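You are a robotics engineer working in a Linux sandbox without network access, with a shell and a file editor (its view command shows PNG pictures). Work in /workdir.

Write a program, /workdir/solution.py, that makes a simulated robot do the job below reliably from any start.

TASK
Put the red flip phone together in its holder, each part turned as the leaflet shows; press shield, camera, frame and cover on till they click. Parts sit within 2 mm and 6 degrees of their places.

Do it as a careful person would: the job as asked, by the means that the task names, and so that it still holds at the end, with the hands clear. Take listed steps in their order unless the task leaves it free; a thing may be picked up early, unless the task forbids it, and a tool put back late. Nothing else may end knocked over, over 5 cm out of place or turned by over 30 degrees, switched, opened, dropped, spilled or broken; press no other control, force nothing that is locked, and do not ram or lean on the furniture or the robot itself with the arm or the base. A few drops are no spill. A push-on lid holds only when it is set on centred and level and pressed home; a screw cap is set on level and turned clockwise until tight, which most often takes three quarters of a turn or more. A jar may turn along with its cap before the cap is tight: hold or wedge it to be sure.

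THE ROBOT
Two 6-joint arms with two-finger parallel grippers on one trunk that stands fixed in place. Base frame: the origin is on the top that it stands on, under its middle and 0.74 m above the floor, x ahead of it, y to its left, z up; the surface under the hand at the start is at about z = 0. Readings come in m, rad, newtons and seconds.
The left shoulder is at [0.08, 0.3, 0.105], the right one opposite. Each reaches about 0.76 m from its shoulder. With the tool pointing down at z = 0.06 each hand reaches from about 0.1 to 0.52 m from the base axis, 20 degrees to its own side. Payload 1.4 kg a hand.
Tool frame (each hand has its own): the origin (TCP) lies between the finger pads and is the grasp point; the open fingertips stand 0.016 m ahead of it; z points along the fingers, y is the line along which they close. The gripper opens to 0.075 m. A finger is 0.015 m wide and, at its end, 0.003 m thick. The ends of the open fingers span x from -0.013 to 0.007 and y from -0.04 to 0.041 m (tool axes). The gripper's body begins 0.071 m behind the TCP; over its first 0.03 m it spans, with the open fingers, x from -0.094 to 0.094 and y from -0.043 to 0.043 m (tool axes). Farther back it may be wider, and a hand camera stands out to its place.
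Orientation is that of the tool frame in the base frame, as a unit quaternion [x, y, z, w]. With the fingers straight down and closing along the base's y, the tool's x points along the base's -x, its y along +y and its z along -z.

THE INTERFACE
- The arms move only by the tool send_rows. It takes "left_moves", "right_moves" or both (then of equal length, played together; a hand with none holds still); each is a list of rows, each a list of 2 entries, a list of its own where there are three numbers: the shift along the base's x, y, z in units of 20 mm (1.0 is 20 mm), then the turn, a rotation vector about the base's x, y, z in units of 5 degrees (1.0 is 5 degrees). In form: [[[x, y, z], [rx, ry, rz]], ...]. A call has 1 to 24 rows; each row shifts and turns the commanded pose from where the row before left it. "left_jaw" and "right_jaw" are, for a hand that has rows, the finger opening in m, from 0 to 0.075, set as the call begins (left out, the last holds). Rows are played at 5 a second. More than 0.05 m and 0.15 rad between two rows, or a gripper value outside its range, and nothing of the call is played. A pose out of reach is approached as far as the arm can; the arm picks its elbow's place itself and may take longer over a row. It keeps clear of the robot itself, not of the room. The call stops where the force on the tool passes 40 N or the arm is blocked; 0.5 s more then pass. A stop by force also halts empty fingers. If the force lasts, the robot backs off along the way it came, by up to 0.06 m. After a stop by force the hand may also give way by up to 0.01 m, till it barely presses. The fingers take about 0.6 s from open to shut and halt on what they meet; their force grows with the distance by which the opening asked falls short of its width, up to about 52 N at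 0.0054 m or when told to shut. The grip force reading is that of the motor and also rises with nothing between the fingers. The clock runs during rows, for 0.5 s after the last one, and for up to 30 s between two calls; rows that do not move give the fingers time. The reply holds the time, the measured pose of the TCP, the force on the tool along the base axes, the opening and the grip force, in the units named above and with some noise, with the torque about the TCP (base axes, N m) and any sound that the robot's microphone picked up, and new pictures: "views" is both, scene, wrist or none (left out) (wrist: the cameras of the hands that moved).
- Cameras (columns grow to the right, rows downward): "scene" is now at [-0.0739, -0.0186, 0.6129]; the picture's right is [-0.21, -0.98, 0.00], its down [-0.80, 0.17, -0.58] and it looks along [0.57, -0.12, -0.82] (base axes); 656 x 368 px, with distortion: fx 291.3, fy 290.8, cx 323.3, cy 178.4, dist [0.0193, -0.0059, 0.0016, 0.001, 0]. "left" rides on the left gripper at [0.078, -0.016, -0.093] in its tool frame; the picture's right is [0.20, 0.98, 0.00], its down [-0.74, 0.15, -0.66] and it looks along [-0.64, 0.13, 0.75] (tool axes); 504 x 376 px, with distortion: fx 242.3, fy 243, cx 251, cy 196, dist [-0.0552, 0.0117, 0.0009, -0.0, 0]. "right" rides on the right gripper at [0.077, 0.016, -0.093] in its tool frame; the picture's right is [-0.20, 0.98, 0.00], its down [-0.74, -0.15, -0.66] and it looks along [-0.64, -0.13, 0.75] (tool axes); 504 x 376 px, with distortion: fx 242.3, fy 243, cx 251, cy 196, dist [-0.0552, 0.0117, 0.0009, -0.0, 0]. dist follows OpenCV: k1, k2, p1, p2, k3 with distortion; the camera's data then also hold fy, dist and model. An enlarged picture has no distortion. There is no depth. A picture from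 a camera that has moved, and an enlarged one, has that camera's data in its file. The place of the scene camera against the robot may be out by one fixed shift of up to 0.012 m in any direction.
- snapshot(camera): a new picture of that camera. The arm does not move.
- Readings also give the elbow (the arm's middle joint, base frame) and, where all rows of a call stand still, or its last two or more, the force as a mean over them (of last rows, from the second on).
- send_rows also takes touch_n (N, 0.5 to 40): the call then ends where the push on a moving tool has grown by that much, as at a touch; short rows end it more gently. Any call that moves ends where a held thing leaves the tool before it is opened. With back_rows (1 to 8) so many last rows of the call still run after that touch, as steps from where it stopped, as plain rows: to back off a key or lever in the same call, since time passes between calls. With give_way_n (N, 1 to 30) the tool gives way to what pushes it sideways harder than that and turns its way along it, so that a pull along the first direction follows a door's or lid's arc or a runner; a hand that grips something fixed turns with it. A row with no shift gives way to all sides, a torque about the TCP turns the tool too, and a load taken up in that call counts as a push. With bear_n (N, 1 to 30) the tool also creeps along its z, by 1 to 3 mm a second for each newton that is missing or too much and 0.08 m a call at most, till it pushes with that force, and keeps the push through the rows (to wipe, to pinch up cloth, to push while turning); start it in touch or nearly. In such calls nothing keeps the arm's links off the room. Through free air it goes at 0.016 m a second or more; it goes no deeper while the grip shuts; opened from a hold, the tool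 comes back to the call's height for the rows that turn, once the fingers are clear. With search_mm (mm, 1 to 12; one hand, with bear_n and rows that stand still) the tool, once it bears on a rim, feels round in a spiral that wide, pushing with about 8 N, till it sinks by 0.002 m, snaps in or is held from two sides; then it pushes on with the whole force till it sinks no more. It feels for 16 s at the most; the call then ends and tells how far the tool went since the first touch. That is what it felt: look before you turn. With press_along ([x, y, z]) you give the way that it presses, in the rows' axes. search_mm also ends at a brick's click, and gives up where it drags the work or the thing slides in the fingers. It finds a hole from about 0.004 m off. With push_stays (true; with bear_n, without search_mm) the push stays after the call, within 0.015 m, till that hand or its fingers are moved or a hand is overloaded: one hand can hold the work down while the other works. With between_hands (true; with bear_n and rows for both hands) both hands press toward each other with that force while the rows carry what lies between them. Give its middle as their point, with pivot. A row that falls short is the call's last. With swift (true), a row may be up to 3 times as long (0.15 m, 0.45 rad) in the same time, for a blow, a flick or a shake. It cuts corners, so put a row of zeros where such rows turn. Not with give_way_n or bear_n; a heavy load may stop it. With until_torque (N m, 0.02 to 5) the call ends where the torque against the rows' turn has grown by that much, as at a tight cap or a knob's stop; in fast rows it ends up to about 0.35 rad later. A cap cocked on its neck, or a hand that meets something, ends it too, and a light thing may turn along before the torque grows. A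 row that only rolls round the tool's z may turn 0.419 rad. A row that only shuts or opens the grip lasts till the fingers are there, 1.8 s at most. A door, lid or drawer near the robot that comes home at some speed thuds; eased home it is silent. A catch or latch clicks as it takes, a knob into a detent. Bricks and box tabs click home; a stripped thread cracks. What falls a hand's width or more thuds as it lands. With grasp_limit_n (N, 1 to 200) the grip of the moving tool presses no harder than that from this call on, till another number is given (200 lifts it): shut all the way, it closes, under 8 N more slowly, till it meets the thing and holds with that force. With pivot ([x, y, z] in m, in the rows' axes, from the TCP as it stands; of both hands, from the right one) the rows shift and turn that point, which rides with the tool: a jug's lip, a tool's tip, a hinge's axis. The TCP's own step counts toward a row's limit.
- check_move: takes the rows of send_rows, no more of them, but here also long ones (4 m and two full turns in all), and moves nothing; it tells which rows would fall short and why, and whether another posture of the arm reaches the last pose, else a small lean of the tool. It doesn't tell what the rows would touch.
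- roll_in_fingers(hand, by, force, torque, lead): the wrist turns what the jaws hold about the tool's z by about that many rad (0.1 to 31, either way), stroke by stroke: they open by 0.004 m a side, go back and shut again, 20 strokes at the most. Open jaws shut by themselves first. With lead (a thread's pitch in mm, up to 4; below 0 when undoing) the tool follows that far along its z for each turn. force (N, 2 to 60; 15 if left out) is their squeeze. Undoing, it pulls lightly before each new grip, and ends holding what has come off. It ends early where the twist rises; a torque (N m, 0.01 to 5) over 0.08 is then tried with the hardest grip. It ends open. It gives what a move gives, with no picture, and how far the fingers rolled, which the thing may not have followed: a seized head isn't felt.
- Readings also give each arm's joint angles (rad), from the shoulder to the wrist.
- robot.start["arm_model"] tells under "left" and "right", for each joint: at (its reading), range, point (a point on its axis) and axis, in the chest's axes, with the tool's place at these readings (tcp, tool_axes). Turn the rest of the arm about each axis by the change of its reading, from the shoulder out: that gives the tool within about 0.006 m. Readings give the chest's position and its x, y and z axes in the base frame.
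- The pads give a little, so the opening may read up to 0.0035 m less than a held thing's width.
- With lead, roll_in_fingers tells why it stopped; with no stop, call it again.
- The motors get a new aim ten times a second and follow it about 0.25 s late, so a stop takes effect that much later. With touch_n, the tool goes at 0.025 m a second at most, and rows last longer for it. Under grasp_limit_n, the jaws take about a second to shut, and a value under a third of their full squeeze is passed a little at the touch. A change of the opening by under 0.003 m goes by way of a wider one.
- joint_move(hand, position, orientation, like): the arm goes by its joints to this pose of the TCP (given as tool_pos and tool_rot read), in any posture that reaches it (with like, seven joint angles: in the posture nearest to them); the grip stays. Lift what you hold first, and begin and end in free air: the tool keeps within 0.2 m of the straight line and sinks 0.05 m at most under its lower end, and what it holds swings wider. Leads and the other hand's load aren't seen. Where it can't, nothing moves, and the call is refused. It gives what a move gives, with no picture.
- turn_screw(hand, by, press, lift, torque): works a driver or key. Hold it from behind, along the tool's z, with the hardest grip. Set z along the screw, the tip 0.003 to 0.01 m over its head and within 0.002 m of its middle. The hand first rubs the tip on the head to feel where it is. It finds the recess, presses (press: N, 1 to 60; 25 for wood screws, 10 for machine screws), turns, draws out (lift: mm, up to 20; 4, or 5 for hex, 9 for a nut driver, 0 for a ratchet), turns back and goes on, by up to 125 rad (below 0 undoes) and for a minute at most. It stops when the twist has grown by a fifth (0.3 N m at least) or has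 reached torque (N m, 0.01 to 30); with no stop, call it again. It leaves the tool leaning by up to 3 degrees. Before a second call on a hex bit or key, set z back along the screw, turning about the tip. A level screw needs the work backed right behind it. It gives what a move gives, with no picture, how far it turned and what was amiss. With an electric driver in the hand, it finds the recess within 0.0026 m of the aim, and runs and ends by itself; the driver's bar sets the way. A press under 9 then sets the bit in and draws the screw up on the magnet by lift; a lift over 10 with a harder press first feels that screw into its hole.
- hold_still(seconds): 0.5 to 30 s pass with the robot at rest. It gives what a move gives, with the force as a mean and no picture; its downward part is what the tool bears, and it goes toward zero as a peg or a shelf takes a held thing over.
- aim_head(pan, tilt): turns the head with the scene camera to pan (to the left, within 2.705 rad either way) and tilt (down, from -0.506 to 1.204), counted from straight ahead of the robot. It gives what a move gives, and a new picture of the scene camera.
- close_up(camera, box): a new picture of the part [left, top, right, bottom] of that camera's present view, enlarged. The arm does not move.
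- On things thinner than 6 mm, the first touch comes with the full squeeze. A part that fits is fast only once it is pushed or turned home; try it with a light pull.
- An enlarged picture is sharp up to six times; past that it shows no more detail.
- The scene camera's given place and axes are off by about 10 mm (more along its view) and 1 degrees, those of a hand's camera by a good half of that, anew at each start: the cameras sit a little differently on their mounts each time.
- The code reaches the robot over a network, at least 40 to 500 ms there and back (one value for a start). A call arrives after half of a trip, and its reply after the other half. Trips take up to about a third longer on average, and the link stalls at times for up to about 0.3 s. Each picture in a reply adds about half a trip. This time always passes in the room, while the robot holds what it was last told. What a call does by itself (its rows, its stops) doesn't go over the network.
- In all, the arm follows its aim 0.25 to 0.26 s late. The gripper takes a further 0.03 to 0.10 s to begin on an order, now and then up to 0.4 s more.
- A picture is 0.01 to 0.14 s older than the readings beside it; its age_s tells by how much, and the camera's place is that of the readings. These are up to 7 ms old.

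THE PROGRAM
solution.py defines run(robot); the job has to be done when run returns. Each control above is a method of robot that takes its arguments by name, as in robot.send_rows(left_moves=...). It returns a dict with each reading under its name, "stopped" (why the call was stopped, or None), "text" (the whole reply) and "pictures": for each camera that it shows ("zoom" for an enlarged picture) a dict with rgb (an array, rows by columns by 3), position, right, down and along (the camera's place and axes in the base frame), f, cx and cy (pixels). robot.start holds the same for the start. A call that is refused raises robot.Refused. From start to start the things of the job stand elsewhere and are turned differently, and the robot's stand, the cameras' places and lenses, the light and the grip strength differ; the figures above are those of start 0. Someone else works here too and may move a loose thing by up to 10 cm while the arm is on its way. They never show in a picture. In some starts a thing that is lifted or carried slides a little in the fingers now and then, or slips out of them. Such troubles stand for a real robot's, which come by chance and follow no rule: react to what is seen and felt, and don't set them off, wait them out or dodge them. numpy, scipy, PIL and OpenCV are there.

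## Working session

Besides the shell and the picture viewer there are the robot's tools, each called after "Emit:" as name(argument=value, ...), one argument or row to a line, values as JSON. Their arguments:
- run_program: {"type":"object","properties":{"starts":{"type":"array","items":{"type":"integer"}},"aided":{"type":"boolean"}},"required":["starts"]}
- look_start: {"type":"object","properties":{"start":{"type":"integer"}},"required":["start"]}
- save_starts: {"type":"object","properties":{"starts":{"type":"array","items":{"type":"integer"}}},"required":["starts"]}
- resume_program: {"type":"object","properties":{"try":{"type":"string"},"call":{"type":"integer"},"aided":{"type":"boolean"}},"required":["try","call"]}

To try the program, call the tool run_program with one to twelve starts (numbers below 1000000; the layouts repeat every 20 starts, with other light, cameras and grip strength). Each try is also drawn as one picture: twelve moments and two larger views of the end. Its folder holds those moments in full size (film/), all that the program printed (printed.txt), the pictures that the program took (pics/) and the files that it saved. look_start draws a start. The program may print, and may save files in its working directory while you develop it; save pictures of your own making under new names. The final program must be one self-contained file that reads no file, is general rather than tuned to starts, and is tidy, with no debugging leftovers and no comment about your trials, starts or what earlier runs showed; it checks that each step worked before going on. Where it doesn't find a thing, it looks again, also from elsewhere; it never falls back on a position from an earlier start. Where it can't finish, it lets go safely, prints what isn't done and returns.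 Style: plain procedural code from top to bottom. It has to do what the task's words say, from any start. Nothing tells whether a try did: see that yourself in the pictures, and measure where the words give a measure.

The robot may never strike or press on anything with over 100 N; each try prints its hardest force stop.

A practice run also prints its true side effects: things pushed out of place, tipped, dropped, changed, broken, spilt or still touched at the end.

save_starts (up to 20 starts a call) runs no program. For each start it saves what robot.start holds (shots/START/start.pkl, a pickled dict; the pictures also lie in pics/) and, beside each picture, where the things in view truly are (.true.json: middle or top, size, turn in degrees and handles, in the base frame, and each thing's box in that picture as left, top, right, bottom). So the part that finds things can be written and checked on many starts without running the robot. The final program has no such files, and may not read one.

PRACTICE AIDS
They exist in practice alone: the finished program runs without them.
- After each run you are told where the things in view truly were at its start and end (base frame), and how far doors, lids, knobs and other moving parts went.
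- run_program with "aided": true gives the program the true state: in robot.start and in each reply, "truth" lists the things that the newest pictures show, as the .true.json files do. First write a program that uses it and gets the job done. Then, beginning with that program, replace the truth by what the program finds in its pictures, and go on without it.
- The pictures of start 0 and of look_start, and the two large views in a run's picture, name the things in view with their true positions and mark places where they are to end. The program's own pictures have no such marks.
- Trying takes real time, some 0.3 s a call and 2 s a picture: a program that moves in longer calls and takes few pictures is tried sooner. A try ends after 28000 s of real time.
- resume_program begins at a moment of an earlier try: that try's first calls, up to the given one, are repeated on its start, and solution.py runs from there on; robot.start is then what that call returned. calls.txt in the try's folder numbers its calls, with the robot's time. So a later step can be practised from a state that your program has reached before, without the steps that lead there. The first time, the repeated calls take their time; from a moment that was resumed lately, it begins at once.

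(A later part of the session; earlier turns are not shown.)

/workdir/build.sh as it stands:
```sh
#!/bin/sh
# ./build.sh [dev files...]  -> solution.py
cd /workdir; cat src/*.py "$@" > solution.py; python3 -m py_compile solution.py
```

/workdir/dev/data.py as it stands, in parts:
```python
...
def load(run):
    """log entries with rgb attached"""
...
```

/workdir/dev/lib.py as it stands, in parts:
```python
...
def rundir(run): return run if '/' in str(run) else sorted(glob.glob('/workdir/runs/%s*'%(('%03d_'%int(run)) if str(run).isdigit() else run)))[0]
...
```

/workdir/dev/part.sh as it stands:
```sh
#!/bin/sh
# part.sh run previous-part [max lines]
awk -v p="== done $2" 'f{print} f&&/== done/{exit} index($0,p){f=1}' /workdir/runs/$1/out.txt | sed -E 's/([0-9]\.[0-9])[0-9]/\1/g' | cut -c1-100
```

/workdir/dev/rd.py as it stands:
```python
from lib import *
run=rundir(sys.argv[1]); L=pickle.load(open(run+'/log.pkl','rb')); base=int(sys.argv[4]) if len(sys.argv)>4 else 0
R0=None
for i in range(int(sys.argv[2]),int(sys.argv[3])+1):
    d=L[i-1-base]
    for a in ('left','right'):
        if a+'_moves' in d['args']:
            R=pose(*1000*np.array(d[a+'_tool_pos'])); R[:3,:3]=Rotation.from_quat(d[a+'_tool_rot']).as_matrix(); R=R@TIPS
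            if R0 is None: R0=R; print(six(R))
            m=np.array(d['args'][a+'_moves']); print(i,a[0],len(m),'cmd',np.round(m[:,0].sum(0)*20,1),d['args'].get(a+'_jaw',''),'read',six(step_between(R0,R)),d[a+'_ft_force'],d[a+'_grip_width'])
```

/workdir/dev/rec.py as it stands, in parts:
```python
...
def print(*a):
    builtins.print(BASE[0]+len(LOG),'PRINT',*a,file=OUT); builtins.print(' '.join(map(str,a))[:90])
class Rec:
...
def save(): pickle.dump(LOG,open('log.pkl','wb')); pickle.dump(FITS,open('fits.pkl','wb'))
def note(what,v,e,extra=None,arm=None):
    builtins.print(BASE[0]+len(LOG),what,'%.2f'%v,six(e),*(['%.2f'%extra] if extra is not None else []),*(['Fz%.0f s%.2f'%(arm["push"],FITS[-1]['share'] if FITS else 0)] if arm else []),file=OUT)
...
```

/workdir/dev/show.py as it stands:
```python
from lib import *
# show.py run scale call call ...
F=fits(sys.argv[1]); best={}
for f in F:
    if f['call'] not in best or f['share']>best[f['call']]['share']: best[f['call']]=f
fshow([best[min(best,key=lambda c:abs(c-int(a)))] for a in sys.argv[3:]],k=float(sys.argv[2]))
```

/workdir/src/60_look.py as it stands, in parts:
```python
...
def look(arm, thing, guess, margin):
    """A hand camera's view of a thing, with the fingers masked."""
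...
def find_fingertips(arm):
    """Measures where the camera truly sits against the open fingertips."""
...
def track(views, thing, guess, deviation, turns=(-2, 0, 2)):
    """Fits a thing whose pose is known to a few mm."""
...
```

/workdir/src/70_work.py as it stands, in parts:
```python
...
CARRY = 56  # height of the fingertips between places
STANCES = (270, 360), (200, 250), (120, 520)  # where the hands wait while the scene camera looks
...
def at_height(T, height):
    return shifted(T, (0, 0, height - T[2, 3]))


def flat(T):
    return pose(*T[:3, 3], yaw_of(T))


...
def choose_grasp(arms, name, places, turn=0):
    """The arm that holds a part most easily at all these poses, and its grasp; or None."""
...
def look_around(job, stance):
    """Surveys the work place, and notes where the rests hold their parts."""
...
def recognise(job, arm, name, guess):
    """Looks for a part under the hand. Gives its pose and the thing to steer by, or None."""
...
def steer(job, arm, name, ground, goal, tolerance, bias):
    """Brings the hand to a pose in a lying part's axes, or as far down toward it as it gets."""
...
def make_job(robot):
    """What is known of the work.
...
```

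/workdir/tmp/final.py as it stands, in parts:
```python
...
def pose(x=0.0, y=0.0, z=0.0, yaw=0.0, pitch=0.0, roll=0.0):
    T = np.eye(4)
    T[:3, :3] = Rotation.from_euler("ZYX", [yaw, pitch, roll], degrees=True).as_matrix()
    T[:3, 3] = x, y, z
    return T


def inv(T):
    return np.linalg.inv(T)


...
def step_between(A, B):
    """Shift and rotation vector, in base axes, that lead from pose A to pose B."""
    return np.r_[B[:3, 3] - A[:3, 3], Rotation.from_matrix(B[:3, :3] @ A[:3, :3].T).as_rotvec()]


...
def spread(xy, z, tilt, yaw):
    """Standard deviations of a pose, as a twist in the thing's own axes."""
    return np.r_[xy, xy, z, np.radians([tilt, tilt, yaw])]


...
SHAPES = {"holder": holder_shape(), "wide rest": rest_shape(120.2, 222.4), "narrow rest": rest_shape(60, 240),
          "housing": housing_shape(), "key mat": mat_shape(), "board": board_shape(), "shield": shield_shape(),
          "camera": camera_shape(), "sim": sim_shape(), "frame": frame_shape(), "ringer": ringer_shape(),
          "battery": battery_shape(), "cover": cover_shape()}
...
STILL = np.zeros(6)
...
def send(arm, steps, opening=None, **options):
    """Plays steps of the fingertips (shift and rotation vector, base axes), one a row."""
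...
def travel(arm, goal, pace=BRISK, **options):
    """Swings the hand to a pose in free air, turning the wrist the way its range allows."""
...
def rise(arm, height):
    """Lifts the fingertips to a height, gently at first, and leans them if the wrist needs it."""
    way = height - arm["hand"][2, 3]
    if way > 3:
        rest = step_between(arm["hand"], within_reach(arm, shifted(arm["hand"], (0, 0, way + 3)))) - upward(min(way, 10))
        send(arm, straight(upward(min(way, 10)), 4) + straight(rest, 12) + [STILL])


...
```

View /workdir/tmp/a.png

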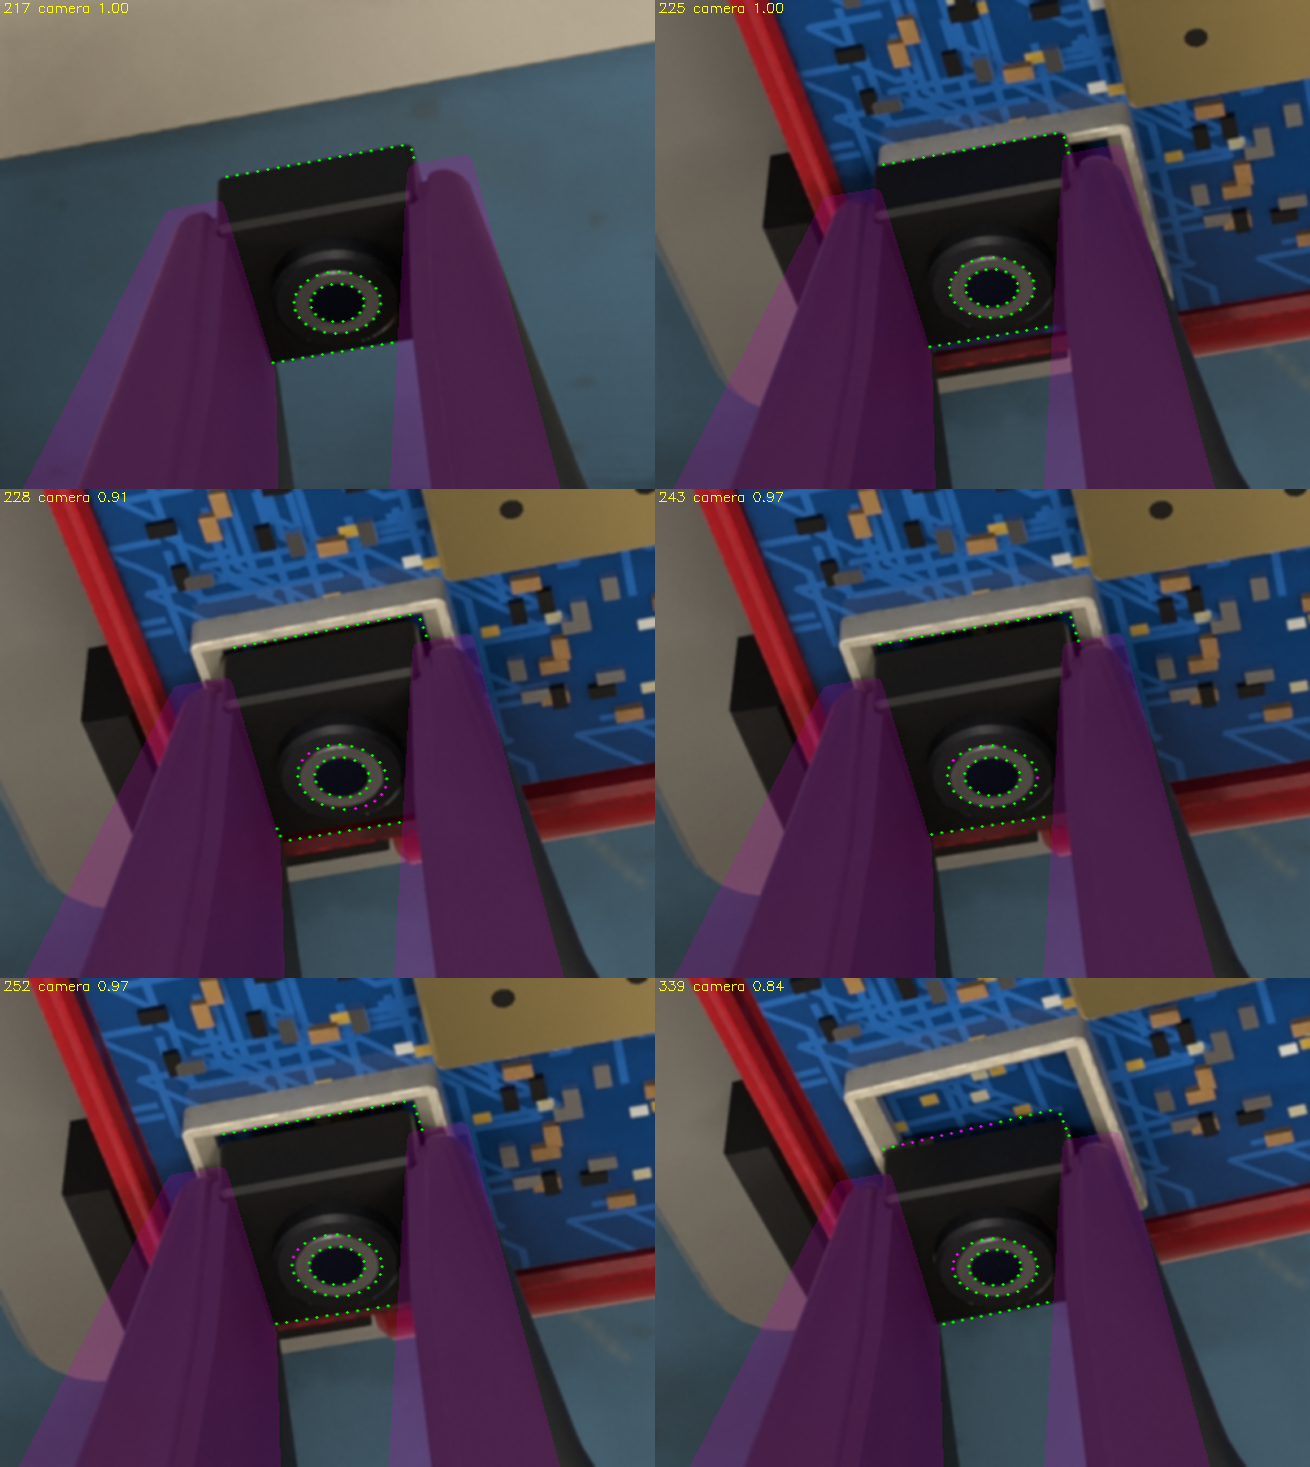

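```bash
cd /workdir && dev/part.sh 024_start48 shield | grep -v -E " raw | set |touch" | head -70; echo; dev/part.sh 024_start48 camera | head -50
```

```text
245 on rest 1.0 [0.1 -0.0 0.0 | -0.0 0.0 -0.1] 1.0
245 grasp right 0.0 [-4.0 0.0 2.8 | 0.0 -14.0 0.0]
246 pick 15.8 [10.2 18.4 -20.3 | -0.3 -1.4 -1.1] Fz-1 s1.0
248 pick 15.8 [-1.8 -0.0 -4.4 | -0.8 -0.4 0.2] Fz2 s0.9
250 pick 15.8 [-0.9 0.0 -0.3 | -0.2 -0.2 0.3] Fz2 s0.9
250 pick 3.7 [-0.9 0.0 -12.4 | -0.2 -0.2 0.3] Fz2 s0.9
252 pick 3.7 [-1.1 -1.0 -1.3 | -0.3 -0.0 0.2] Fz2 s0.9
254 pick 3.7 [0.0 0.3 0.5 | 0.0 -0.2 0.2] Fz2 s0.9
255 shut 10.2 [-2.8 -0.0 1.5 | -0.1 -14.0 -0.1] -1.5 Fz-0 s0.9
264    ! send_rows ['right hand out of reach, approached as far as the arm can: row 2 (row 2: joint 
264 PRINT camera: the arm fell short
330    ! send_rows ['right hand out of reach, approached as far as the arm can: row 3 (row 3: joint 
330 PRINT camera: the arm fell short
332    ! send_rows ['right hand out of reach, approached as far as the arm can: row 2 (row 2: joint 
332 PRINT camera: the arm fell short
406 result 0.5 [-0.7 0.0 0.3 | 0.0 9.9 0.7] 0.9
424 press 0.0 [-0.0 -0.5 -4.6 | 3.6 -18.0 -0.4] Fz18 s0.8
431 result 0.5 [-0.5 -0.2 0.0 | -3.1 8.2 -1.4] 0.7
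436 nudge 0.0 [6.5 3.6 0.0 | 0.0 0.0 0.0] Fz1 s0.8
437 slid 0.0 [4.5 1.3 -9.1 | -0.0 -0.1 0.1] Fz5 s0.8
444 result 0.5 [-0.7 -0.2 0.2 | -3.4 9.1 -2.0] 1.0
464 press 0.0 [-0.8 -0.2 -4.9 | 3.3 -17.7 -0.3] Fz17 s0.8
471 result 0.5 [-2.9 -0.4 0.0 | -9.3 -7.1 -1.6] 3.2
476 nudge 0.0 [11.4 7.4 0.0 | 0.0 0.0 0.0] Fz2 s0.8
477 slid 0.0 [5.1 0.9 -7.7 | -1.0 0.7 0.9] Fz7 s0.8
484 result 0.5 [-0.5 -0.3 0.1 | -1.9 7.1 -0.9] 0.6
500 press 0.0 [-0.6 0.8 -5.1 | 3.4 -18.0 -0.5] Fz21 s0.8
507 result 0.5 [-0.7 -0.2 0.3 | -3.5 8.4 -1.7] 0.9
512 nudge 0.0 [11.7 6.5 0.0 | 0.0 0.0 0.0] Fz2 s0.8
513 slid 0.0 [5.4 1.3 -9.3 | -0.6 0.3 0.4] Fz7 s0.8
520 result 0.5 [-0.5 -0.3 0.0 | -3.3 9.1 -1.2] 0.7
540 press 0.0 [-1.6 -0.8 -5.7 | 2.8 -17.2 -0.1] Fz16 s0.8
547 result 0.5 [-0.5 -0.3 0.0 | -3.7 8.1 -1.6] 0.7
547 == done camera wall 1330 cpu 99 sim 842.6

550 on rest 1.0 [-0.0 0.0 0.0 | 0.0 -0.0 0.0] 0.9
550 grasp right 0.0 [-4.0 0.0 -1.0 | 0.0 -12.0 0.0]
551 pick 6.8 [7.5 11.6 -35.5 | -1.9 0.2 -1.7] Fz-1 s1.0
553 pick 6.8 [-1.9 2.7 -3.6 | -0.8 0.0 0.4] Fz2 s0.9
553 pick -0.1 [-1.9 2.7 -10.5 | -0.8 0.0 0.4] Fz2 s0.9
555 pick -0.1 [-1.7 2.4 0.6 | -0.3 0.1 0.3] Fz3 s0.9
557 pick -0.1 [-1.2 -0.1 -0.2 | -0.3 0.2 0.3] Fz1 s0.9
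558 shut 10.6 [-2.7 0.4 -2.0 | 0.0 -12.4 -0.4] -2.2 Fz1 s0.9
558 PRINT sim: the fingers have not shut on the sim
563 on rest 0.3 [8.4 1.4 -0.0 | -0.0 0.0 -0.7] 0.9
563 alone 0.3 [433.8 -133.5 -16.8 | 2.0 -5.7 -20.2]
571 rest 0.8 [268.2 254.1 0.0 | 0.0 0.0 -34.0]
571 rest 0.7 [405.1 -148.9 0.0 | 0.0 0.0 -20.0]
571 lead 0.4 [425.1 59.7 6.0 | 0.0 0.0 -88.5]
571 lead 0.4 [441.5 -51.8 6.0 | 0.0 0.0 70.0]
580 rest 0.5 [269.5 254.0 0.0 | 0.0 0.0 -33.5]
580 rest 0.7 [405.1 -148.9 0.0 | 0.0 0.0 -20.0]
580 lead 0.4 [425.1 59.0 6.0 | 0.0 0.0 -88.5]
580 lead 0.4 [391.8 306.8 6.0 | -0.0 -0.0 -90.0]
589 rest 0.8 [269.5 254.0 0.0 | 0.0 0.0 -33.5]
589 rest 0.7 [405.1 -148.9 0.0 | 0.0 0.0 -20.0]
589 lead 0.4 [425.1 59.0 6.0 | 0.0 0.0 -88.5]
589 lead 0.4 [363.0 -231.3 6.0 | 0.0 0.0 -23.0]
589 PRINT sim: the sim is not to be found within reach
594 on rest 0.2 [-6.9 2.2 -0.0 | 0.0 -0.0 0.5] 0.9
594 alone 0.4 [405.1 -118.0 14.9 | -7.2 -2.9 -21.9]
595 closer 0.4 [405.8 -118.0 14.2 | -6.0 -2.8 -21.9]
603 rest 0.8 [269.4 253.3 0.0 | 0.0 0.0 -34.0]
603 rest 0.7 [405.1 -148.9 0.0 | 0.0 0.0 -20.0]
603 lead 0.4 [425.1 59.7 6.0 | 0.0 0.0 -88.5]
603 lead 0.4 [363.0 -231.3 6.0 | 0.0 0.0 -20.0]
612 rest 0.5 [269.6 254.0 0.0 | 0.0 0.0 -34.0]
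612 rest 0.7 [405.1 -148.9 0.0 | 0.0 0.0 -20.0]
612 lead 0.4 [424.4 61.1 6.0 | 0.0 0.0 90.0]
612 lead 0.4 [392.5 304.8 6.0 | -0.0 -0.0 -90.0]
621 rest 0.8 [269.5 254.0 0.0 | 0.0 0.0 -33.5]
621 rest 0.7 [405.1 -148.9 0.0 | 0.0 0.0 -20.0]
621 lead 0.4 [425.1 59.0 6.0 | 0.0 0.0 -88.5]
621 lead 0.4 [363.6 -231.5 6.0 | 0.0 0.0 -18.5]
621 PRINT sim: the sim is not to be found within reach
626 on rest 0.3 [-6.9 2.2 0.0 | -0.0 -0.0 -0.6] 0.9
626 alone 0.4 [419.7 -127.8 -4.7 | 1.5 9.1 -20.7]
627 closer 0.3 [416.2 -126.7 0.1 | 2.7 11.3 -20.2]
635 rest 0.8 [268.2 254.1 0.0 | 0.0 0.0 -34.0]
635 rest 0.7 [405.1 -148.9 0.0 | 0.0 0.0 -20.0]
635 lead 0.4 [425.1 59.7 6.0 | 0.0 0.0 -88.5]
635 lead 0.4 [363.0 -231.3 6.0 | 0.0 0.0 -20.0]
644 rest 0.5 [269.6 254.0 0.0 | 0.0 0.0 -34.0]
644 rest 0.7 [405.1 -148.9 0.0 | 0.0 0.0 -20.0]
644 lead 0.4 [425.1 59.0 6.0 | 0.0 0.0 -88.5]
```

```bash
cd /workdir && dev/part.sh 024_start48 shield | grep -E " raw | set |push" | tail -22; cd dev; python3 show.py 024_start48 0.9 406 557 563 595; python3 rd.py 024_start48 394 402
```

```text
367 raw 0.8 [2.8 -1.8 -5.3 | -4.2 -11.8 -6.9] 10.2
368 set 7.0 [-6.0 1.0 6.8 | 5.1 -2.0 5.3] 6.5 Fz1 s0.7
370 raw 0.8 [9.5 -4.1 -9.3 | -5.8 -16.7 -4.0] 10.2
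371 set 11.1 [-7.2 2.8 11.7 | 6.1 2.5 -3.0] 7.5 Fz2 s0.8
373 raw 0.9 [1.4 -1.3 -3.3 | -5.4 -15.2 -3.5] 10.2
374 set 5.2 [8.5 -1.7 5.3 | 1.9 -3.7 -0.9] 8.6 Fz2 s0.8
376 raw 0.8 [3.0 -2.0 -4.6 | -6.4 -15.2 -7.0] 10.2
377 set 6.5 [-1.1 -0.1 14.2 | 2.8 -2.9 3.2] 1.5 Fz1 s0.8
379 raw 0.7 [5.8 -1.8 -6.4 | -1.4 -17.7 -7.6] 10.2
380 set 7.8 [-3.2 -0.5 8.0 | -1.9 -0.4 0.0] 3.2 Fz1 s0.8
382 raw 0.9 [3.6 -2.1 -5.0 | -5.9 -15.8 -7.0] 10.2
383 set 6.9 [1.7 0.9 11.9 | 4.0 -2.6 -0.1] 1.7 Fz2 s0.8
385 raw 0.7 [7.5 -3.9 -8.1 | -8.3 -14.8 -6.1] 10.2
386 set 10.2 [-4.2 1.6 9.5 | 6.1 -3.8 -0.3] 4.2 Fz-1 s0.8
388 raw 0.7 [7.2 -3.8 -7.6 | -7.0 -16.7 -10.5] 10.2
389 set 9.5 [-0.8 -0.2 9.0 | 2.7 -1.5 3.6] 1.2 Fz3 s0.8
391 raw 0.7 [6.6 -3.5 -7.1 | -6.8 -16.8 -9.7] 10.2
392 set 9.0 [0.0 -0.8 8.6 | 2.6 -2.0 -0.3] 0.8 Fz1 s0.8
394 raw 0.6 [8.0 -4.8 -8.6 | -9.6 -15.1 -8.6] 10.2
395 set 10.7 [-0.9 1.5 9.8 | 5.6 -4.4 -1.1] 1.6 Fz1 s0.8
397 raw 0.6 [6.5 -3.0 -6.8 | -4.7 -18.0 -9.5] 10.2
398 set 8.5 [-0.0 -0.4 8.2 | 0.7 -1.1 -0.6] 0.5 Fz1 s0.8
[417.77 72.69 31.17 | -1.62 -19.73 -11.65]
396 r 11 cmd [ 0.4 -0.6 -0.1]  read [0.00 0.00 0.00 | 0.00 0.00 0.00] [6.7, 8.4, 1.2] 0.0102
399 r 3 cmd [0. 0. 0.] 0.017 read [1.24 1.15 0.93 | 0.18 -0.49 0.03] [-1.9, -2.0, -2.6] 0.0172
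400 r 6 cmd [-0.8 -0.8 26.7]  read [2.09 0.45 24.68 | 2.74 -2.88 0.04] [5.0, 6.9, 1.9] 0.0172
401 r 15 cmd [-6.4  1.3  0.5] 0.075 read [-3.34 5.39 30.94 | -3.13 -0.00 69.61] [1.9, 2.8, 2.0] 0.0746
```

View /workdir/tmp/a.png

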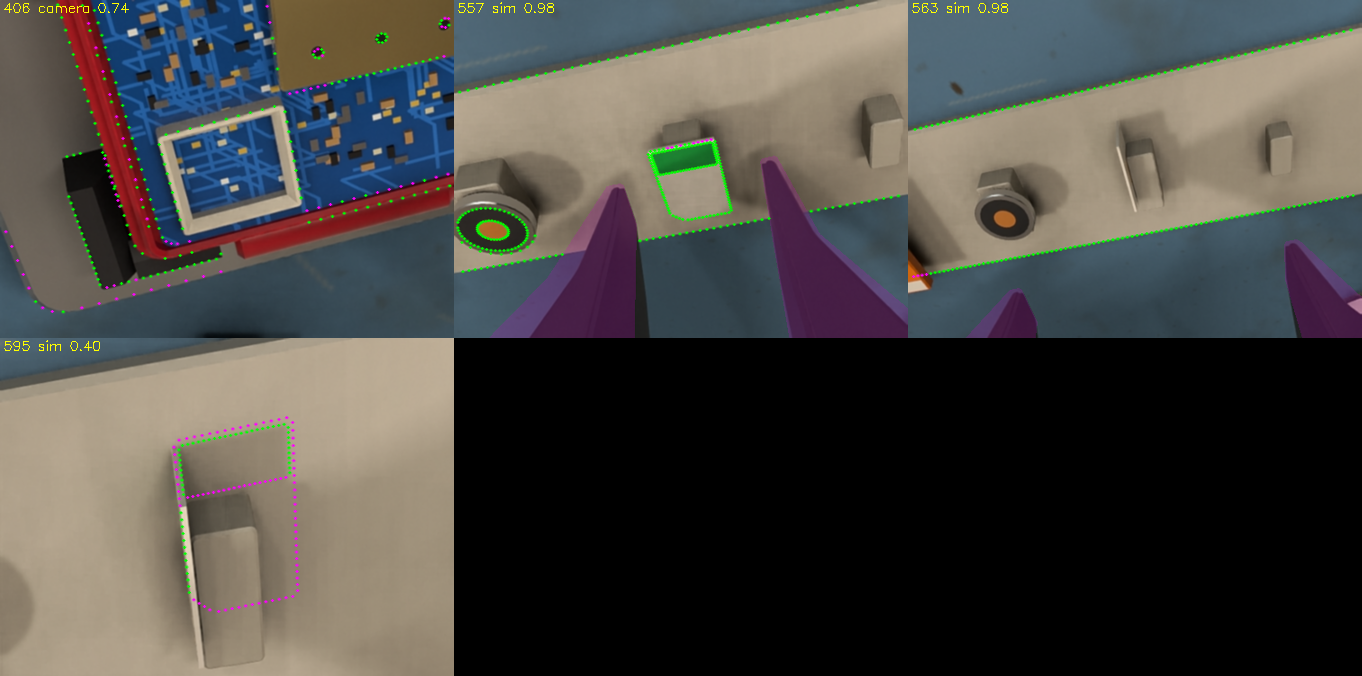

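```bash
cd /workdir && cat dev/grips.py; for d in runs/023_* runs/024_*; do echo $d; awk '/== done camera/{f=1;next} f&&/pick/{p=$0} f&&/shut/{print "   ",p; print "   ",$0; g=1} g&&/raw/{print "   ",$0; g=0} f&&/== done/{exit}' $d/out.txt | grep -v PRINT | head -6 | cut -c1-90; done
```

```text
import sys,glob,re,numpy as np
R={}
for d in sorted(glob.glob('/workdir/runs/%s_*'%sys.argv[1]),key=lambda d:int(d.split('start')[-1])):
    L=open(d+'/out.txt').read().split('\n'); names=['hou','key','boa','shi','cam','sim','fra','rin','bat','cov']; k=0
    num=lambda l:[float(x) for x in re.findall(r'-?\d+\.\d+',l)]
    for i,l in enumerate(L):
        if '== done' in l: k+=1
        if ' shut ' in l and 'PRINT' not in l:
            s=num(l); r=[m for m in L[i+1:i+3] if ' raw ' in m]; h=[m for m in L[i+1:i+4] if ' held ' in m and 'thing' not in m]
            t='%s %3s %4s w%.1f shut x%.1f y%.1f z%.1f p%.0f dz%.1f %s'%(names[k],d.split('start')[-1],l.split()[0],s[0],*s[1:4],s[5],s[7],l.split()[-2])
            if r: r=num(r[0]); t+=' | raw %.2f dx%.1f y%.1f dz%.1f r%.1f dp%.1f'%(r[0],r[1]-s[1],r[2],r[3]-s[3],r[4]-s[4],r[5]-s[5])
            if h: t+=' | z%.1f'%num(h[0])[3]
            R.setdefault(k,[]).append(t)
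for k in sorted(R):
    if len(sys.argv)<3 or R[k][0][:3] in sys.argv[2:]: print('\n'.join(R[k]))
runs/023_start15
runs/023_start2
    304 pick -0.40 [-0.82 0.02 -0.50 | -0.52 -0.08 0.15] Fz2 s0.93
    305 shut 14.70 [-2.87 -0.26 -1.30 | 0.16 -3.89 0.05] -1.40 Fz0 s0.93
    307 raw 0.91 [-3.64 0.01 -2.20 | 2.34 -2.79 0.30] 14.70
runs/023_start21
    442 pick -0.40 [-0.33 0.25 0.08 | -0.05 0.08 -0.12] Fz2 s0.99
    443 shut 14.60 [-3.91 -1.77 -3.09 | -0.27 -4.10 0.00] -2.60 Fz-0 s0.99
    445 raw 1.00 [-4.81 0.27 -3.95 | 1.82 -3.00 -0.87] 14.60
runs/023_start23
    287 pick -0.40 [-0.16 0.66 -0.66 | 0.10 -0.02 0.05] Fz2 s0.95
    288 shut 14.30 [-2.39 -0.87 -0.74 | -0.21 -4.10 0.07] -1.00 Fz1 s0.95
    290 raw 0.88 [-3.21 0.34 -1.78 | 9.27 -3.32 0.23] 14.30
runs/023_start24
    435 pick -0.40 [-0.39 0.58 0.28 | 0.01 -0.05 0.04] Fz3 s0.94
    436 shut 14.90 [-3.79 -1.37 -4.18 | -0.03 -3.95 -0.04] -3.50 Fz0 s0.94
    438 raw 1.00 [-4.10 -0.03 -4.87 | 0.60 -2.92 0.95] 14.90
runs/023_start28
    308 pick -0.40 [-0.32 0.77 -0.27 | -0.26 0.01 0.20] Fz2 s0.93
    309 shut 14.60 [-1.80 0.78 -1.43 | 0.10 -6.40 -0.09] -1.30 Fz1 s0.93
    311 raw 1.00 [-3.15 0.10 -1.85 | -2.33 -5.43 -0.06] 14.60
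runs/023_start30
    640 pick -0.40 [-0.63 0.62 0.29 | -0.10 0.00 -0.00] Fz1 s0.95
    641 shut 14.20 [-4.67 -1.10 -3.18 | -0.13 -3.89 -0.01] -2.50 Fz-0 s0.95
    643 raw 0.88 [-5.95 0.85 -5.03 | 8.69 3.07 -2.02] 14.20
runs/023_start36
runs/023_start39
    399 pick -0.40 [-1.30 -1.29 -0.25 | -0.47 0.08 0.01] Fz2 s0.96
    400 shut 14.40 [-3.84 1.32 -2.35 | 0.24 -3.99 0.20] -2.20 Fz2 s0.96
    402 raw 0.88 [-3.92 -0.35 -3.57 | -7.27 -2.99 -0.00] 14.40
    440 pick -0.40 [-0.12 -0.36 -0.61 | 0.14 0.05 -0.05] Fz5 s1.00
    441 shut 14.40 [-4.45 -6.26 0.36 | -1.43 -3.99 0.08] -0.64 Fz4 s1.00
    443 raw 0.92 [-4.40 0.17 -0.10 | 1.89 -4.83 -1.51] 14.40
runs/023_start9
    305 pick -0.40 [0.39 -0.04 -0.24 | 0.16 -0.23 0.12] Fz2 s0.96
    306 shut 14.40 [-4.96 0.31 -2.96 | -0.20 -3.93 0.00] -2.80 Fz1 s0.96
    308 raw 1.00 [-5.62 0.42 -4.99 | 6.16 -3.45 0.14] 14.40
runs/024_start31
    394 pick -0.10 [0.01 -0.15 0.48 | -0.25 0.00 0.09] Fz1 s0.94
    395 shut 14.50 [-2.75 0.41 -1.18 | 0.24 -4.03 -0.10] -0.60 Fz2 s0.94
    397 raw 0.93 [-2.69 0.08 -1.45 | -2.95 -3.40 -0.44] 14.50
runs/024_start34
    283 pick -0.10 [0.03 -0.14 -0.02 | -0.39 -0.19 -0.20] Fz2 s0.91
    284 shut 14.20 [-5.46 -0.86 -3.19 | 0.35 -11.64 0.16] -3.10 Fz0 s0.91
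    286 raw 0.96 [-7.71 0.58 -2.87 | 5.57 -9.73 -0.89] 14.20
runs/024_start35
runs/024_start37
    239 pick -0.10 [0.32 -0.44 0.35 | -0.10 -0.44 0.20] Fz1 s0.96
    240 shut 14.50 [-4.41 -0.93 -2.55 | -0.15 -11.56 0.14] -2.10 Fz1 s0.96
    242 raw 1.00 [-4.94 0.18 -3.50 | 2.07 -10.38 -0.75] 14.50
runs/024_start38
runs/024_start42
    345 pick -0.10 [-0.98 -0.79 -0.44 | -0.60 -0.15 -0.09] Fz1 s0.97
    346 shut 14.40 [-2.29 0.50 -1.27 | 0.26 -4.06 0.18] -1.61 Fz2 s0.97
    348 raw 0.91 [-2.23 -0.39 -2.41 | -6.65 -2.80 -0.18] 14.40
runs/024_start43
    302 pick -0.10 [-0.52 -0.70 -0.43 | -0.49 -0.11 0.22] Fz2 s0.97
    303 shut 14.30 [-4.11 -0.07 -2.07 | 0.25 -3.77 -0.12] -2.40 Fz0 s0.97
    305 raw 0.89 [-4.77 -0.17 -3.67 | -6.11 -2.24 0.26] 14.30
runs/024_start48
    557 pick -0.10 [-1.23 -0.11 -0.27 | -0.39 0.24 0.37] Fz1 s0.98
    558 shut 10.60 [-2.72 0.47 -2.02 | 0.00 -12.40 -0.42] -2.20 Fz1 s0.98
    557 pick -0.10 [-1.23 -0.11 -0.27 | -0.39 0.24 0.37] Fz1 s0.98
runs/024_start50
    357 pick -0.10 [-0.82 -0.19 -0.39 | -0.23 0.01 0.17] Fz1 s0.98
    358 shut 14.00 [-2.28 0.06 -1.02 | -0.03 -4.26 -0.07] -1.31 Fz1 s0.98
    371 pick -0.10 [0.04 -0.16 0.04 | -0.24 0.11 -0.27] Fz1 s0.92
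    372 shut 14.30 [-3.31 0.83 -1.74 | 0.11 -4.13 0.37] -1.60 Fz0 s0.92
    374 raw 0.98 [-5.17 -0.14 -1.62 | -5.22 -2.77 -0.21] 14.30
runs/024_start56
    345 pick -0.10 [-0.27 0.07 0.02 | -0.15 -0.17 0.02] Fz1 s0.95
    346 shut 14.50 [-3.40 -0.68 -1.72 | -0.08 -6.06 -0.26] -1.60 Fz0 s0.95
    348 raw 1.00 [-4.29 0.03 -2.51 | 0.58 -5.22 -0.36] 14.50
```

```bash
cd /workdir; cd dev; python3 rd.py 024_start48 551 560; python3 rd.py 024_start34 278 285
```

```text
[404.08 -134.98 57.95 | 1.15 -12.00 -20.08]
551 r 1 cmd [0. 0. 0.] 0.033 read [0.00 0.00 0.00 | 0.00 0.00 0.00] [-0.7, 0.4, -1.1] 0.0327
552 r 12 cmd [  7.6  12.1 -35.5]  read [8.09 10.58 -32.41 | -0.97 0.07 -1.75] [-0.1, 0.2, 1.7] 0.0327
554 r 11 cmd [ -0.9   1.6 -10.5]  read [7.52 11.31 -43.80 | -1.59 -0.06 -1.70] [-0.1, -1.7, 2.8] 0.0327
556 r 11 cmd [-0.8  1.3  0.3]  read [6.93 13.74 -43.10 | -1.47 -0.08 -1.69] [0.6, -1.2, 1.3] 0.0327
558 r 5 cmd [0. 0. 0.] 0.01 read [7.07 13.60 -45.30 | -1.96 -0.22 -1.74] [1.5, 0.5, 0.8] 0.0106
559 r 2 cmd [0. 0. 0.]  read [7.06 13.60 -45.30 | -1.97 -0.21 -1.61] [1.2, 1.4, -0.2] 0.0106
560 r 2 cmd [0. 0. 0.] 0.021 read [8.71 12.76 -44.49 | -1.77 -0.38 -1.60] [-4.8, -2.3, -0.4] 0.0208
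[432.84 -145.59 52.80 | 0.23 -10.10 5.39]
279 r 1 cmd [0. 0. 0.] 0.033 read [0.00 0.00 0.00 | 0.00 0.00 0.00] [-1.5, 0.2, -1.9] 0.0329
280 r 12 cmd [  7.3  12.3 -31.2]  read [8.42 13.46 -27.96 | -0.09 -1.86 4.60] [-0.7, -1.1, 2.4] 0.0329
282 r 11 cmd [ -0.2   0.1 -10.6]  read [7.97 13.17 -38.46 | -0.78 -2.01 4.65] [0.1, -0.5, 2.4] 0.0329
284 r 5 cmd [0. 0. 0.] 0.01 read [6.71 11.94 -41.56 | -0.90 -1.79 4.64] [1.3, -0.1, 0.0] 0.0142
285 r 8 cmd [ 0.   0.  47.8]  read [9.84 12.78 3.85 | -0.77 -2.25 4.66] [-1.0, 0.3, -2.3] 0.0142
```

```bash
cd /workdir && for d in runs/023_start23 runs/023_start30 runs/024_start42 runs/024_start43 runs/024_start50 runs/024_start34; do echo $d; awk '/== done camera/{f=1;next} f&&/raw/{printf "%s/%s/%s ",$8,$6,$11} f&&/(PRINT|!)/{print; } f&&/== done/{exit}' $d/out.txt | cut -c1-200; echo; done; cd dev; python3 - <<'E'
from lib import *
for run,c in (('023_start23',288),('023_start24',436),('023_start30',641),('024_start48',558),('024_start50',358),('024_start56',346),('024_start42',346)):
    L=pickle.load(open(rundir(run)+'/log.pkl','rb')); d=L[c-1]; a='right' if 'right_moves' in d['args'] else 'left'
    print(run,[(L[k].get(a+'_grip_width'),L[k].get(a+'_finger_force'),L[k].get('clock')) for k in (c-3,c-1,c)], d.get('heard'))
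E
python3 show.py 023_start23 0.8 287 290; cp ../tmp/a.png ../tmp/b.png; python3 show.py 024_start50 0.8 357 360; python3 -c "
import cv2,numpy as np
a,b=cv2.imread('/workdir/tmp/b.png'),cv2.imread('/workdir/tmp/a.png'); h=max(a.shape[0],b.shape[0]); p=lambda x:np.pad(x,((0,h-x.shape[0]),(0,0),(0,0))); cv2.imwrite('/workdir/tmp/a.png',np.hstack([p(a),p(b)]))"
```

```text
runs/023_start23
9.27/-1.78/14.30 9.29/-1.90/14.30 7.66/-1.94/14.30 9.12/-1.89/14.30 9.66/-1.98/14.30 9.47/-1.92/14.30 

runs/023_start30
8.69/-5.03/14.20 9.35/-4.93/14.20 10.08/-4.87/14.20 9.96/-4.85/14.20 9.71/-4.79/14.20 10.38/-4.91/14.20 10.36/-4.83/14.20 10.16/-4.78/14.20 10.17/-4.80/14.20 10.29/-4.80/14.20 10.38/-4.84/14.20 10.71/

runs/024_start42
-6.65/-2.41/14.40 -6.27/-2.34/14.40 -5.90/-2.10/14.40 -6.07/-2.19/14.40 -5.82/-2.10/14.40 -5.71/-2.04/14.40 -6.03/-2.15/14.40 -5.85/-2.08/14.40 -5.93/-2.12/14.40 -6.11/-2.16/14.40 

runs/024_start43
-6.11/-3.67/14.30 -6.36/-3.75/14.30 -6.36/-3.79/14.30 -6.57/-3.86/14.30 -6.46/-3.78/14.30 -6.51/-3.77/14.30 -6.39/-3.75/14.30 -6.49/-3.78/14.30 -6.40/-3.75/14.30 -6.25/-3.70/14.30 -6.51/-3.75/14.30 -6

runs/024_start50
359    ! send_rows ['stopped in row 4 (right hand): the held thing left the tool; the commanded pose is now the measured one']
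359 PRINT sim: stopped in row 4 (right hand): the held thing left the tool; the commanded pose is now the measured one
-5.22/-1.62/14.30 -4.68/-1.53/14.30 -4.76/-1.60/14.30 -5.95/-1.96/14.30 -5.50/-1.82/14.30 

runs/024_start34
5.57/-2.87/14.20 5.61/-2.52/14.20 6.17/-1.97/14.20 5.81/-1.86/14.20 5.83/-2.06/14.20 5.97/-1.28/14.20 6.10/-1.67/14.20 6.14/-1.71/14.20 6.31/-1.52/14.20 

023_start23 [(0.0327, 0.0, 481.6), (0.0143, 7.0, 485.1), (0.0143, 6.3, 487.2)] None
023_start24 [(0.0329, 0.0, 680.0), (0.0149, 5.7, 683.4), (0.0149, 5.0, 685.6)] None
023_start30 [(0.033, 0.1, 1149.3), (0.0142, 6.9, 1153.5), (0.0142, 6.4, 1156.0)] None
024_start48 [(0.0327, 0.1, 861.2), (0.0106, 0.0, 864.5), (0.0106, 0.1, 865.5)] None
024_start50 [(0.0332, 0.1, 553.3), (0.014, 6.8, 556.9), (0.0097, 0.0, 558.2)] None
024_start56 [(0.0336, 0.0, 535.4), (0.0145, 6.4, 538.7), (0.0145, 6.1, 540.9)] None
024_start42 [(0.0328, 0.2, 523.8), (0.0144, 4.5, 526.9), (0.0144, 4.7, 529.1)] None
```

View /workdir/tmp/a.png

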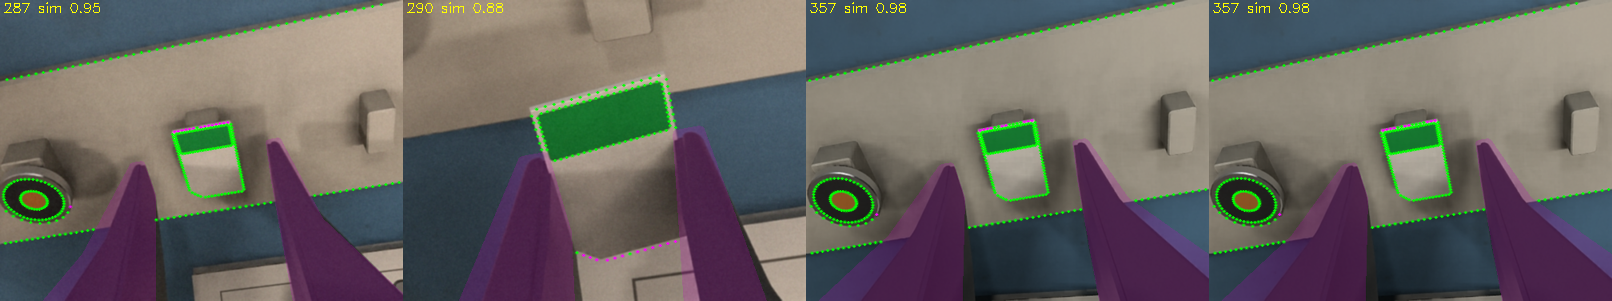

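```bash
cd /workdir && cat > dev/e10.py <<'E'
def run(robot):
    robot=Rec(robot)
    try:
        job=make_job(robot); arm=job['arms'][1]; find_fingertips(arm); look_around(job,STANCES[0])
        name='sim'; thing=SHAPES[name]; width=15
        grasp=choose_grasp([arm],name,[job['places'][name]])[1]
        for cycle in range(24):
            v=cycle%4; guess=job['places'][name]
            travel(arm, at_height(flat(guess) @ grasp, CARRY-15), opening=width+18)
            T,ground=recognise(job,arm,name,guess); job['places'][name]=T; bias=np.zeros(3)
            if ground is thing: print('fell'); break
            steer(job, arm, name, ground, pose(z=8) @ grasp, [3, 2.5, 4, 2, 2, 3], bias)
            steer(job, arm, name, ground, pose(z=0.9) @ grasp, [2, 1.5, 0.9, 0.9, 1, 1.5], bias)
            before=arm['hand']; mid=before
            if v in (1,3): send(arm,[STILL]*2,width+5); mid=arm['hand']
            send(arm, [STILL] * 5, width - 5, grasp_limit_n=(6,6,3,3)[v])
            T=job['places'][name]; view=look(arm,thing,T,7)
            S,share,_=track([view],thing,T,spread(2,1,10,6))
            note('TEST%d'%v,arm['opening'],inv(T)@S,share); note('  first',0,step_between(before,mid)); note('  second',0,step_between(mid,arm['hand']))
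            send(arm,[STILL]*3,width+10); rise(arm,30)
    except Exception: traceback.print_exc(file=OUT)
    save()
E
./build.sh dev/rec.py dev/e10.py
```

```text
(no output)
```

Emit:
run_program(
  starts=[48,50],
)

```text
start 48: the program ran to its end; ended at 401 s after 263 calls; force stops 0; side effects: none; picture: runs/025_start48/film.png
truly, at the start (base frame, m): flip phone housing middle [0.224, -0.007, 0.007], turned -28.0 degrees; key mat middle [0.226, 0.202, 0.015], turned -123.0 degrees; circuit board middle [0.269, 0.269, 0.015], turned -123.0 degrees; sim card middle [0.409, -0.127, 0.013], turned -110.0 degrees; ringer middle [0.392, -0.173, 0.015], turned -110.0 degrees; flat battery middle [0.372, -0.229, 0.016], turned -110.0 degrees; shield can middle [0.441, -0.039, 0.014], turned -110.0 degrees; camera module middle [0.424, -0.084, 0.016], turned -110.0 degrees; middle frame middle [0.258, -0.23, 0.005], turned 63.0 degrees; battery cover middle [0.315, 0.34, 0.015], turned -123.0 degrees; wide parts rest middle [0.269, 0.269, 0.007], turned -123.0 degrees; narrow parts rest middle [0.405, -0.137, 0.007], turned -110.0 degrees; leaflet middle [0.615, 0.11, 0.133], turned -89.0 degrees; case hood middle [0.41, 0.615, 0.04], turned -90.0 degrees; usb board middle [0.46, 0.725, 0.02], turned -90.0 degrees
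truly, at the end (base frame, m): flip phone housing middle [0.224, -0.007, 0.007], turned -28.0 degrees; key mat middle [0.226, 0.202, 0.015], turned -123.0 degrees; circuit board middle [0.269, 0.269, 0.015], turned -123.0 degrees; sim card middle [0.407, -0.123, 0.011], turned -111.0 degrees; ringer middle [0.39, -0.175, 0.015], turned -111.0 degrees; flat battery middle [0.369, -0.23, 0.016], turned -111.0 degrees; shield can middle [0.441, -0.042, 0.014], turned -111.0 degrees; camera module middle [0.424, -0.086, 0.016], turned -111.0 degrees; middle frame middle [0.258, -0.23, 0.005], turned 63.0 degrees; battery cover middle [0.315, 0.34, 0.015], turned -123.0 degrees; narrow parts rest middle [0.404, -0.139, 0.007], turned -111.0 degrees; wide parts rest middle [0.269, 0.269, 0.007], turned -123.0 degrees; case hood middle [0.41, 0.615, 0.04], turned -90.0 degrees; leaflet middle [0.615, 0.11, 0.133], turned -89.0 degrees; board rest middle [0.46, 0.725, 0.007], turned -90.0 degrees

start 50: the program ran to its end; ended at 270 s after 176 calls; force stops 0; side effects: none; picture: runs/025_start50/film.png
truly, at the start (base frame, m): flip phone housing middle [0.192, -0.162, 0.007], turned 34.0 degrees; key mat middle [0.298, 0.168, 0.015], turned -63.0 degrees; circuit board middle [0.262, 0.239, 0.015], turned -63.0 degrees; sim card middle [0.362, -0.153, 0.013], turned -83.0 degrees; ringer middle [0.369, -0.202, 0.015], turned -83.0 degrees; flat battery middle [0.376, -0.261, 0.016], turned -83.0 degrees; shield can middle [0.351, -0.061, 0.014], turned -83.0 degrees; middle frame middle [0.393, -0.355, 0.005], turned 112.0 degrees; battery cover middle [0.223, 0.314, 0.015], turned -63.0 degrees; narrow parts rest middle [0.364, -0.164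, 0.007], turned -83.0 degrees; wide parts rest middle [0.262, 0.239, 0.007], turned -63.0 degrees; case hood middle [0.31, 0.565, 0.04], turned -90.0 degrees; leaflet middle [0.529, 0.03, 0.133], turned -90.0 degrees; usb board middle [0.36, 0.675, 0.02], turned -90.0 degrees; board rest middle [0.36, 0.675, 0.007], turned -90.0 degrees; contact plate middle [0.25, 0.685, 0.007], turned -90.0 degrees
truly, at the end (base frame, m): flip phone housing middle [0.192, -0.162, 0.007], turned 34.0 degrees; key mat middle [0.298, 0.168, 0.015], turned -63.0 degrees; circuit board middle [0.262, 0.239, 0.015], turned -63.0 degrees; sim card middle [0.365, -0.146, 0.011], turned -83.0 degrees; ringer middle [0.369, -0.202, 0.015], turned -83.0 degrees; flat battery middle [0.376, -0.26, 0.016], turned -83.0 degrees; shield can middle [0.351, -0.06, 0.014], turned -83.0 degrees; camera module middle [0.357, -0.108, 0.016], turned -83.0 degrees; middle frame middle [0.393, -0.355, 0.005], turned 112.0 degrees; battery cover middle [0.223, 0.314, 0.015], turned -63.0 degrees; narrow parts rest middle [0.364, -0.163, 0.007], turned -83.0 degrees; wide parts rest middle [0.262, 0.239, 0.007], turned -63.0 degrees; case hood middle [0.31, 0.565, 0.04], turned -90.0 degrees; leaflet middle [0.529, 0.03, 0.133], turned -90.0 degrees
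```

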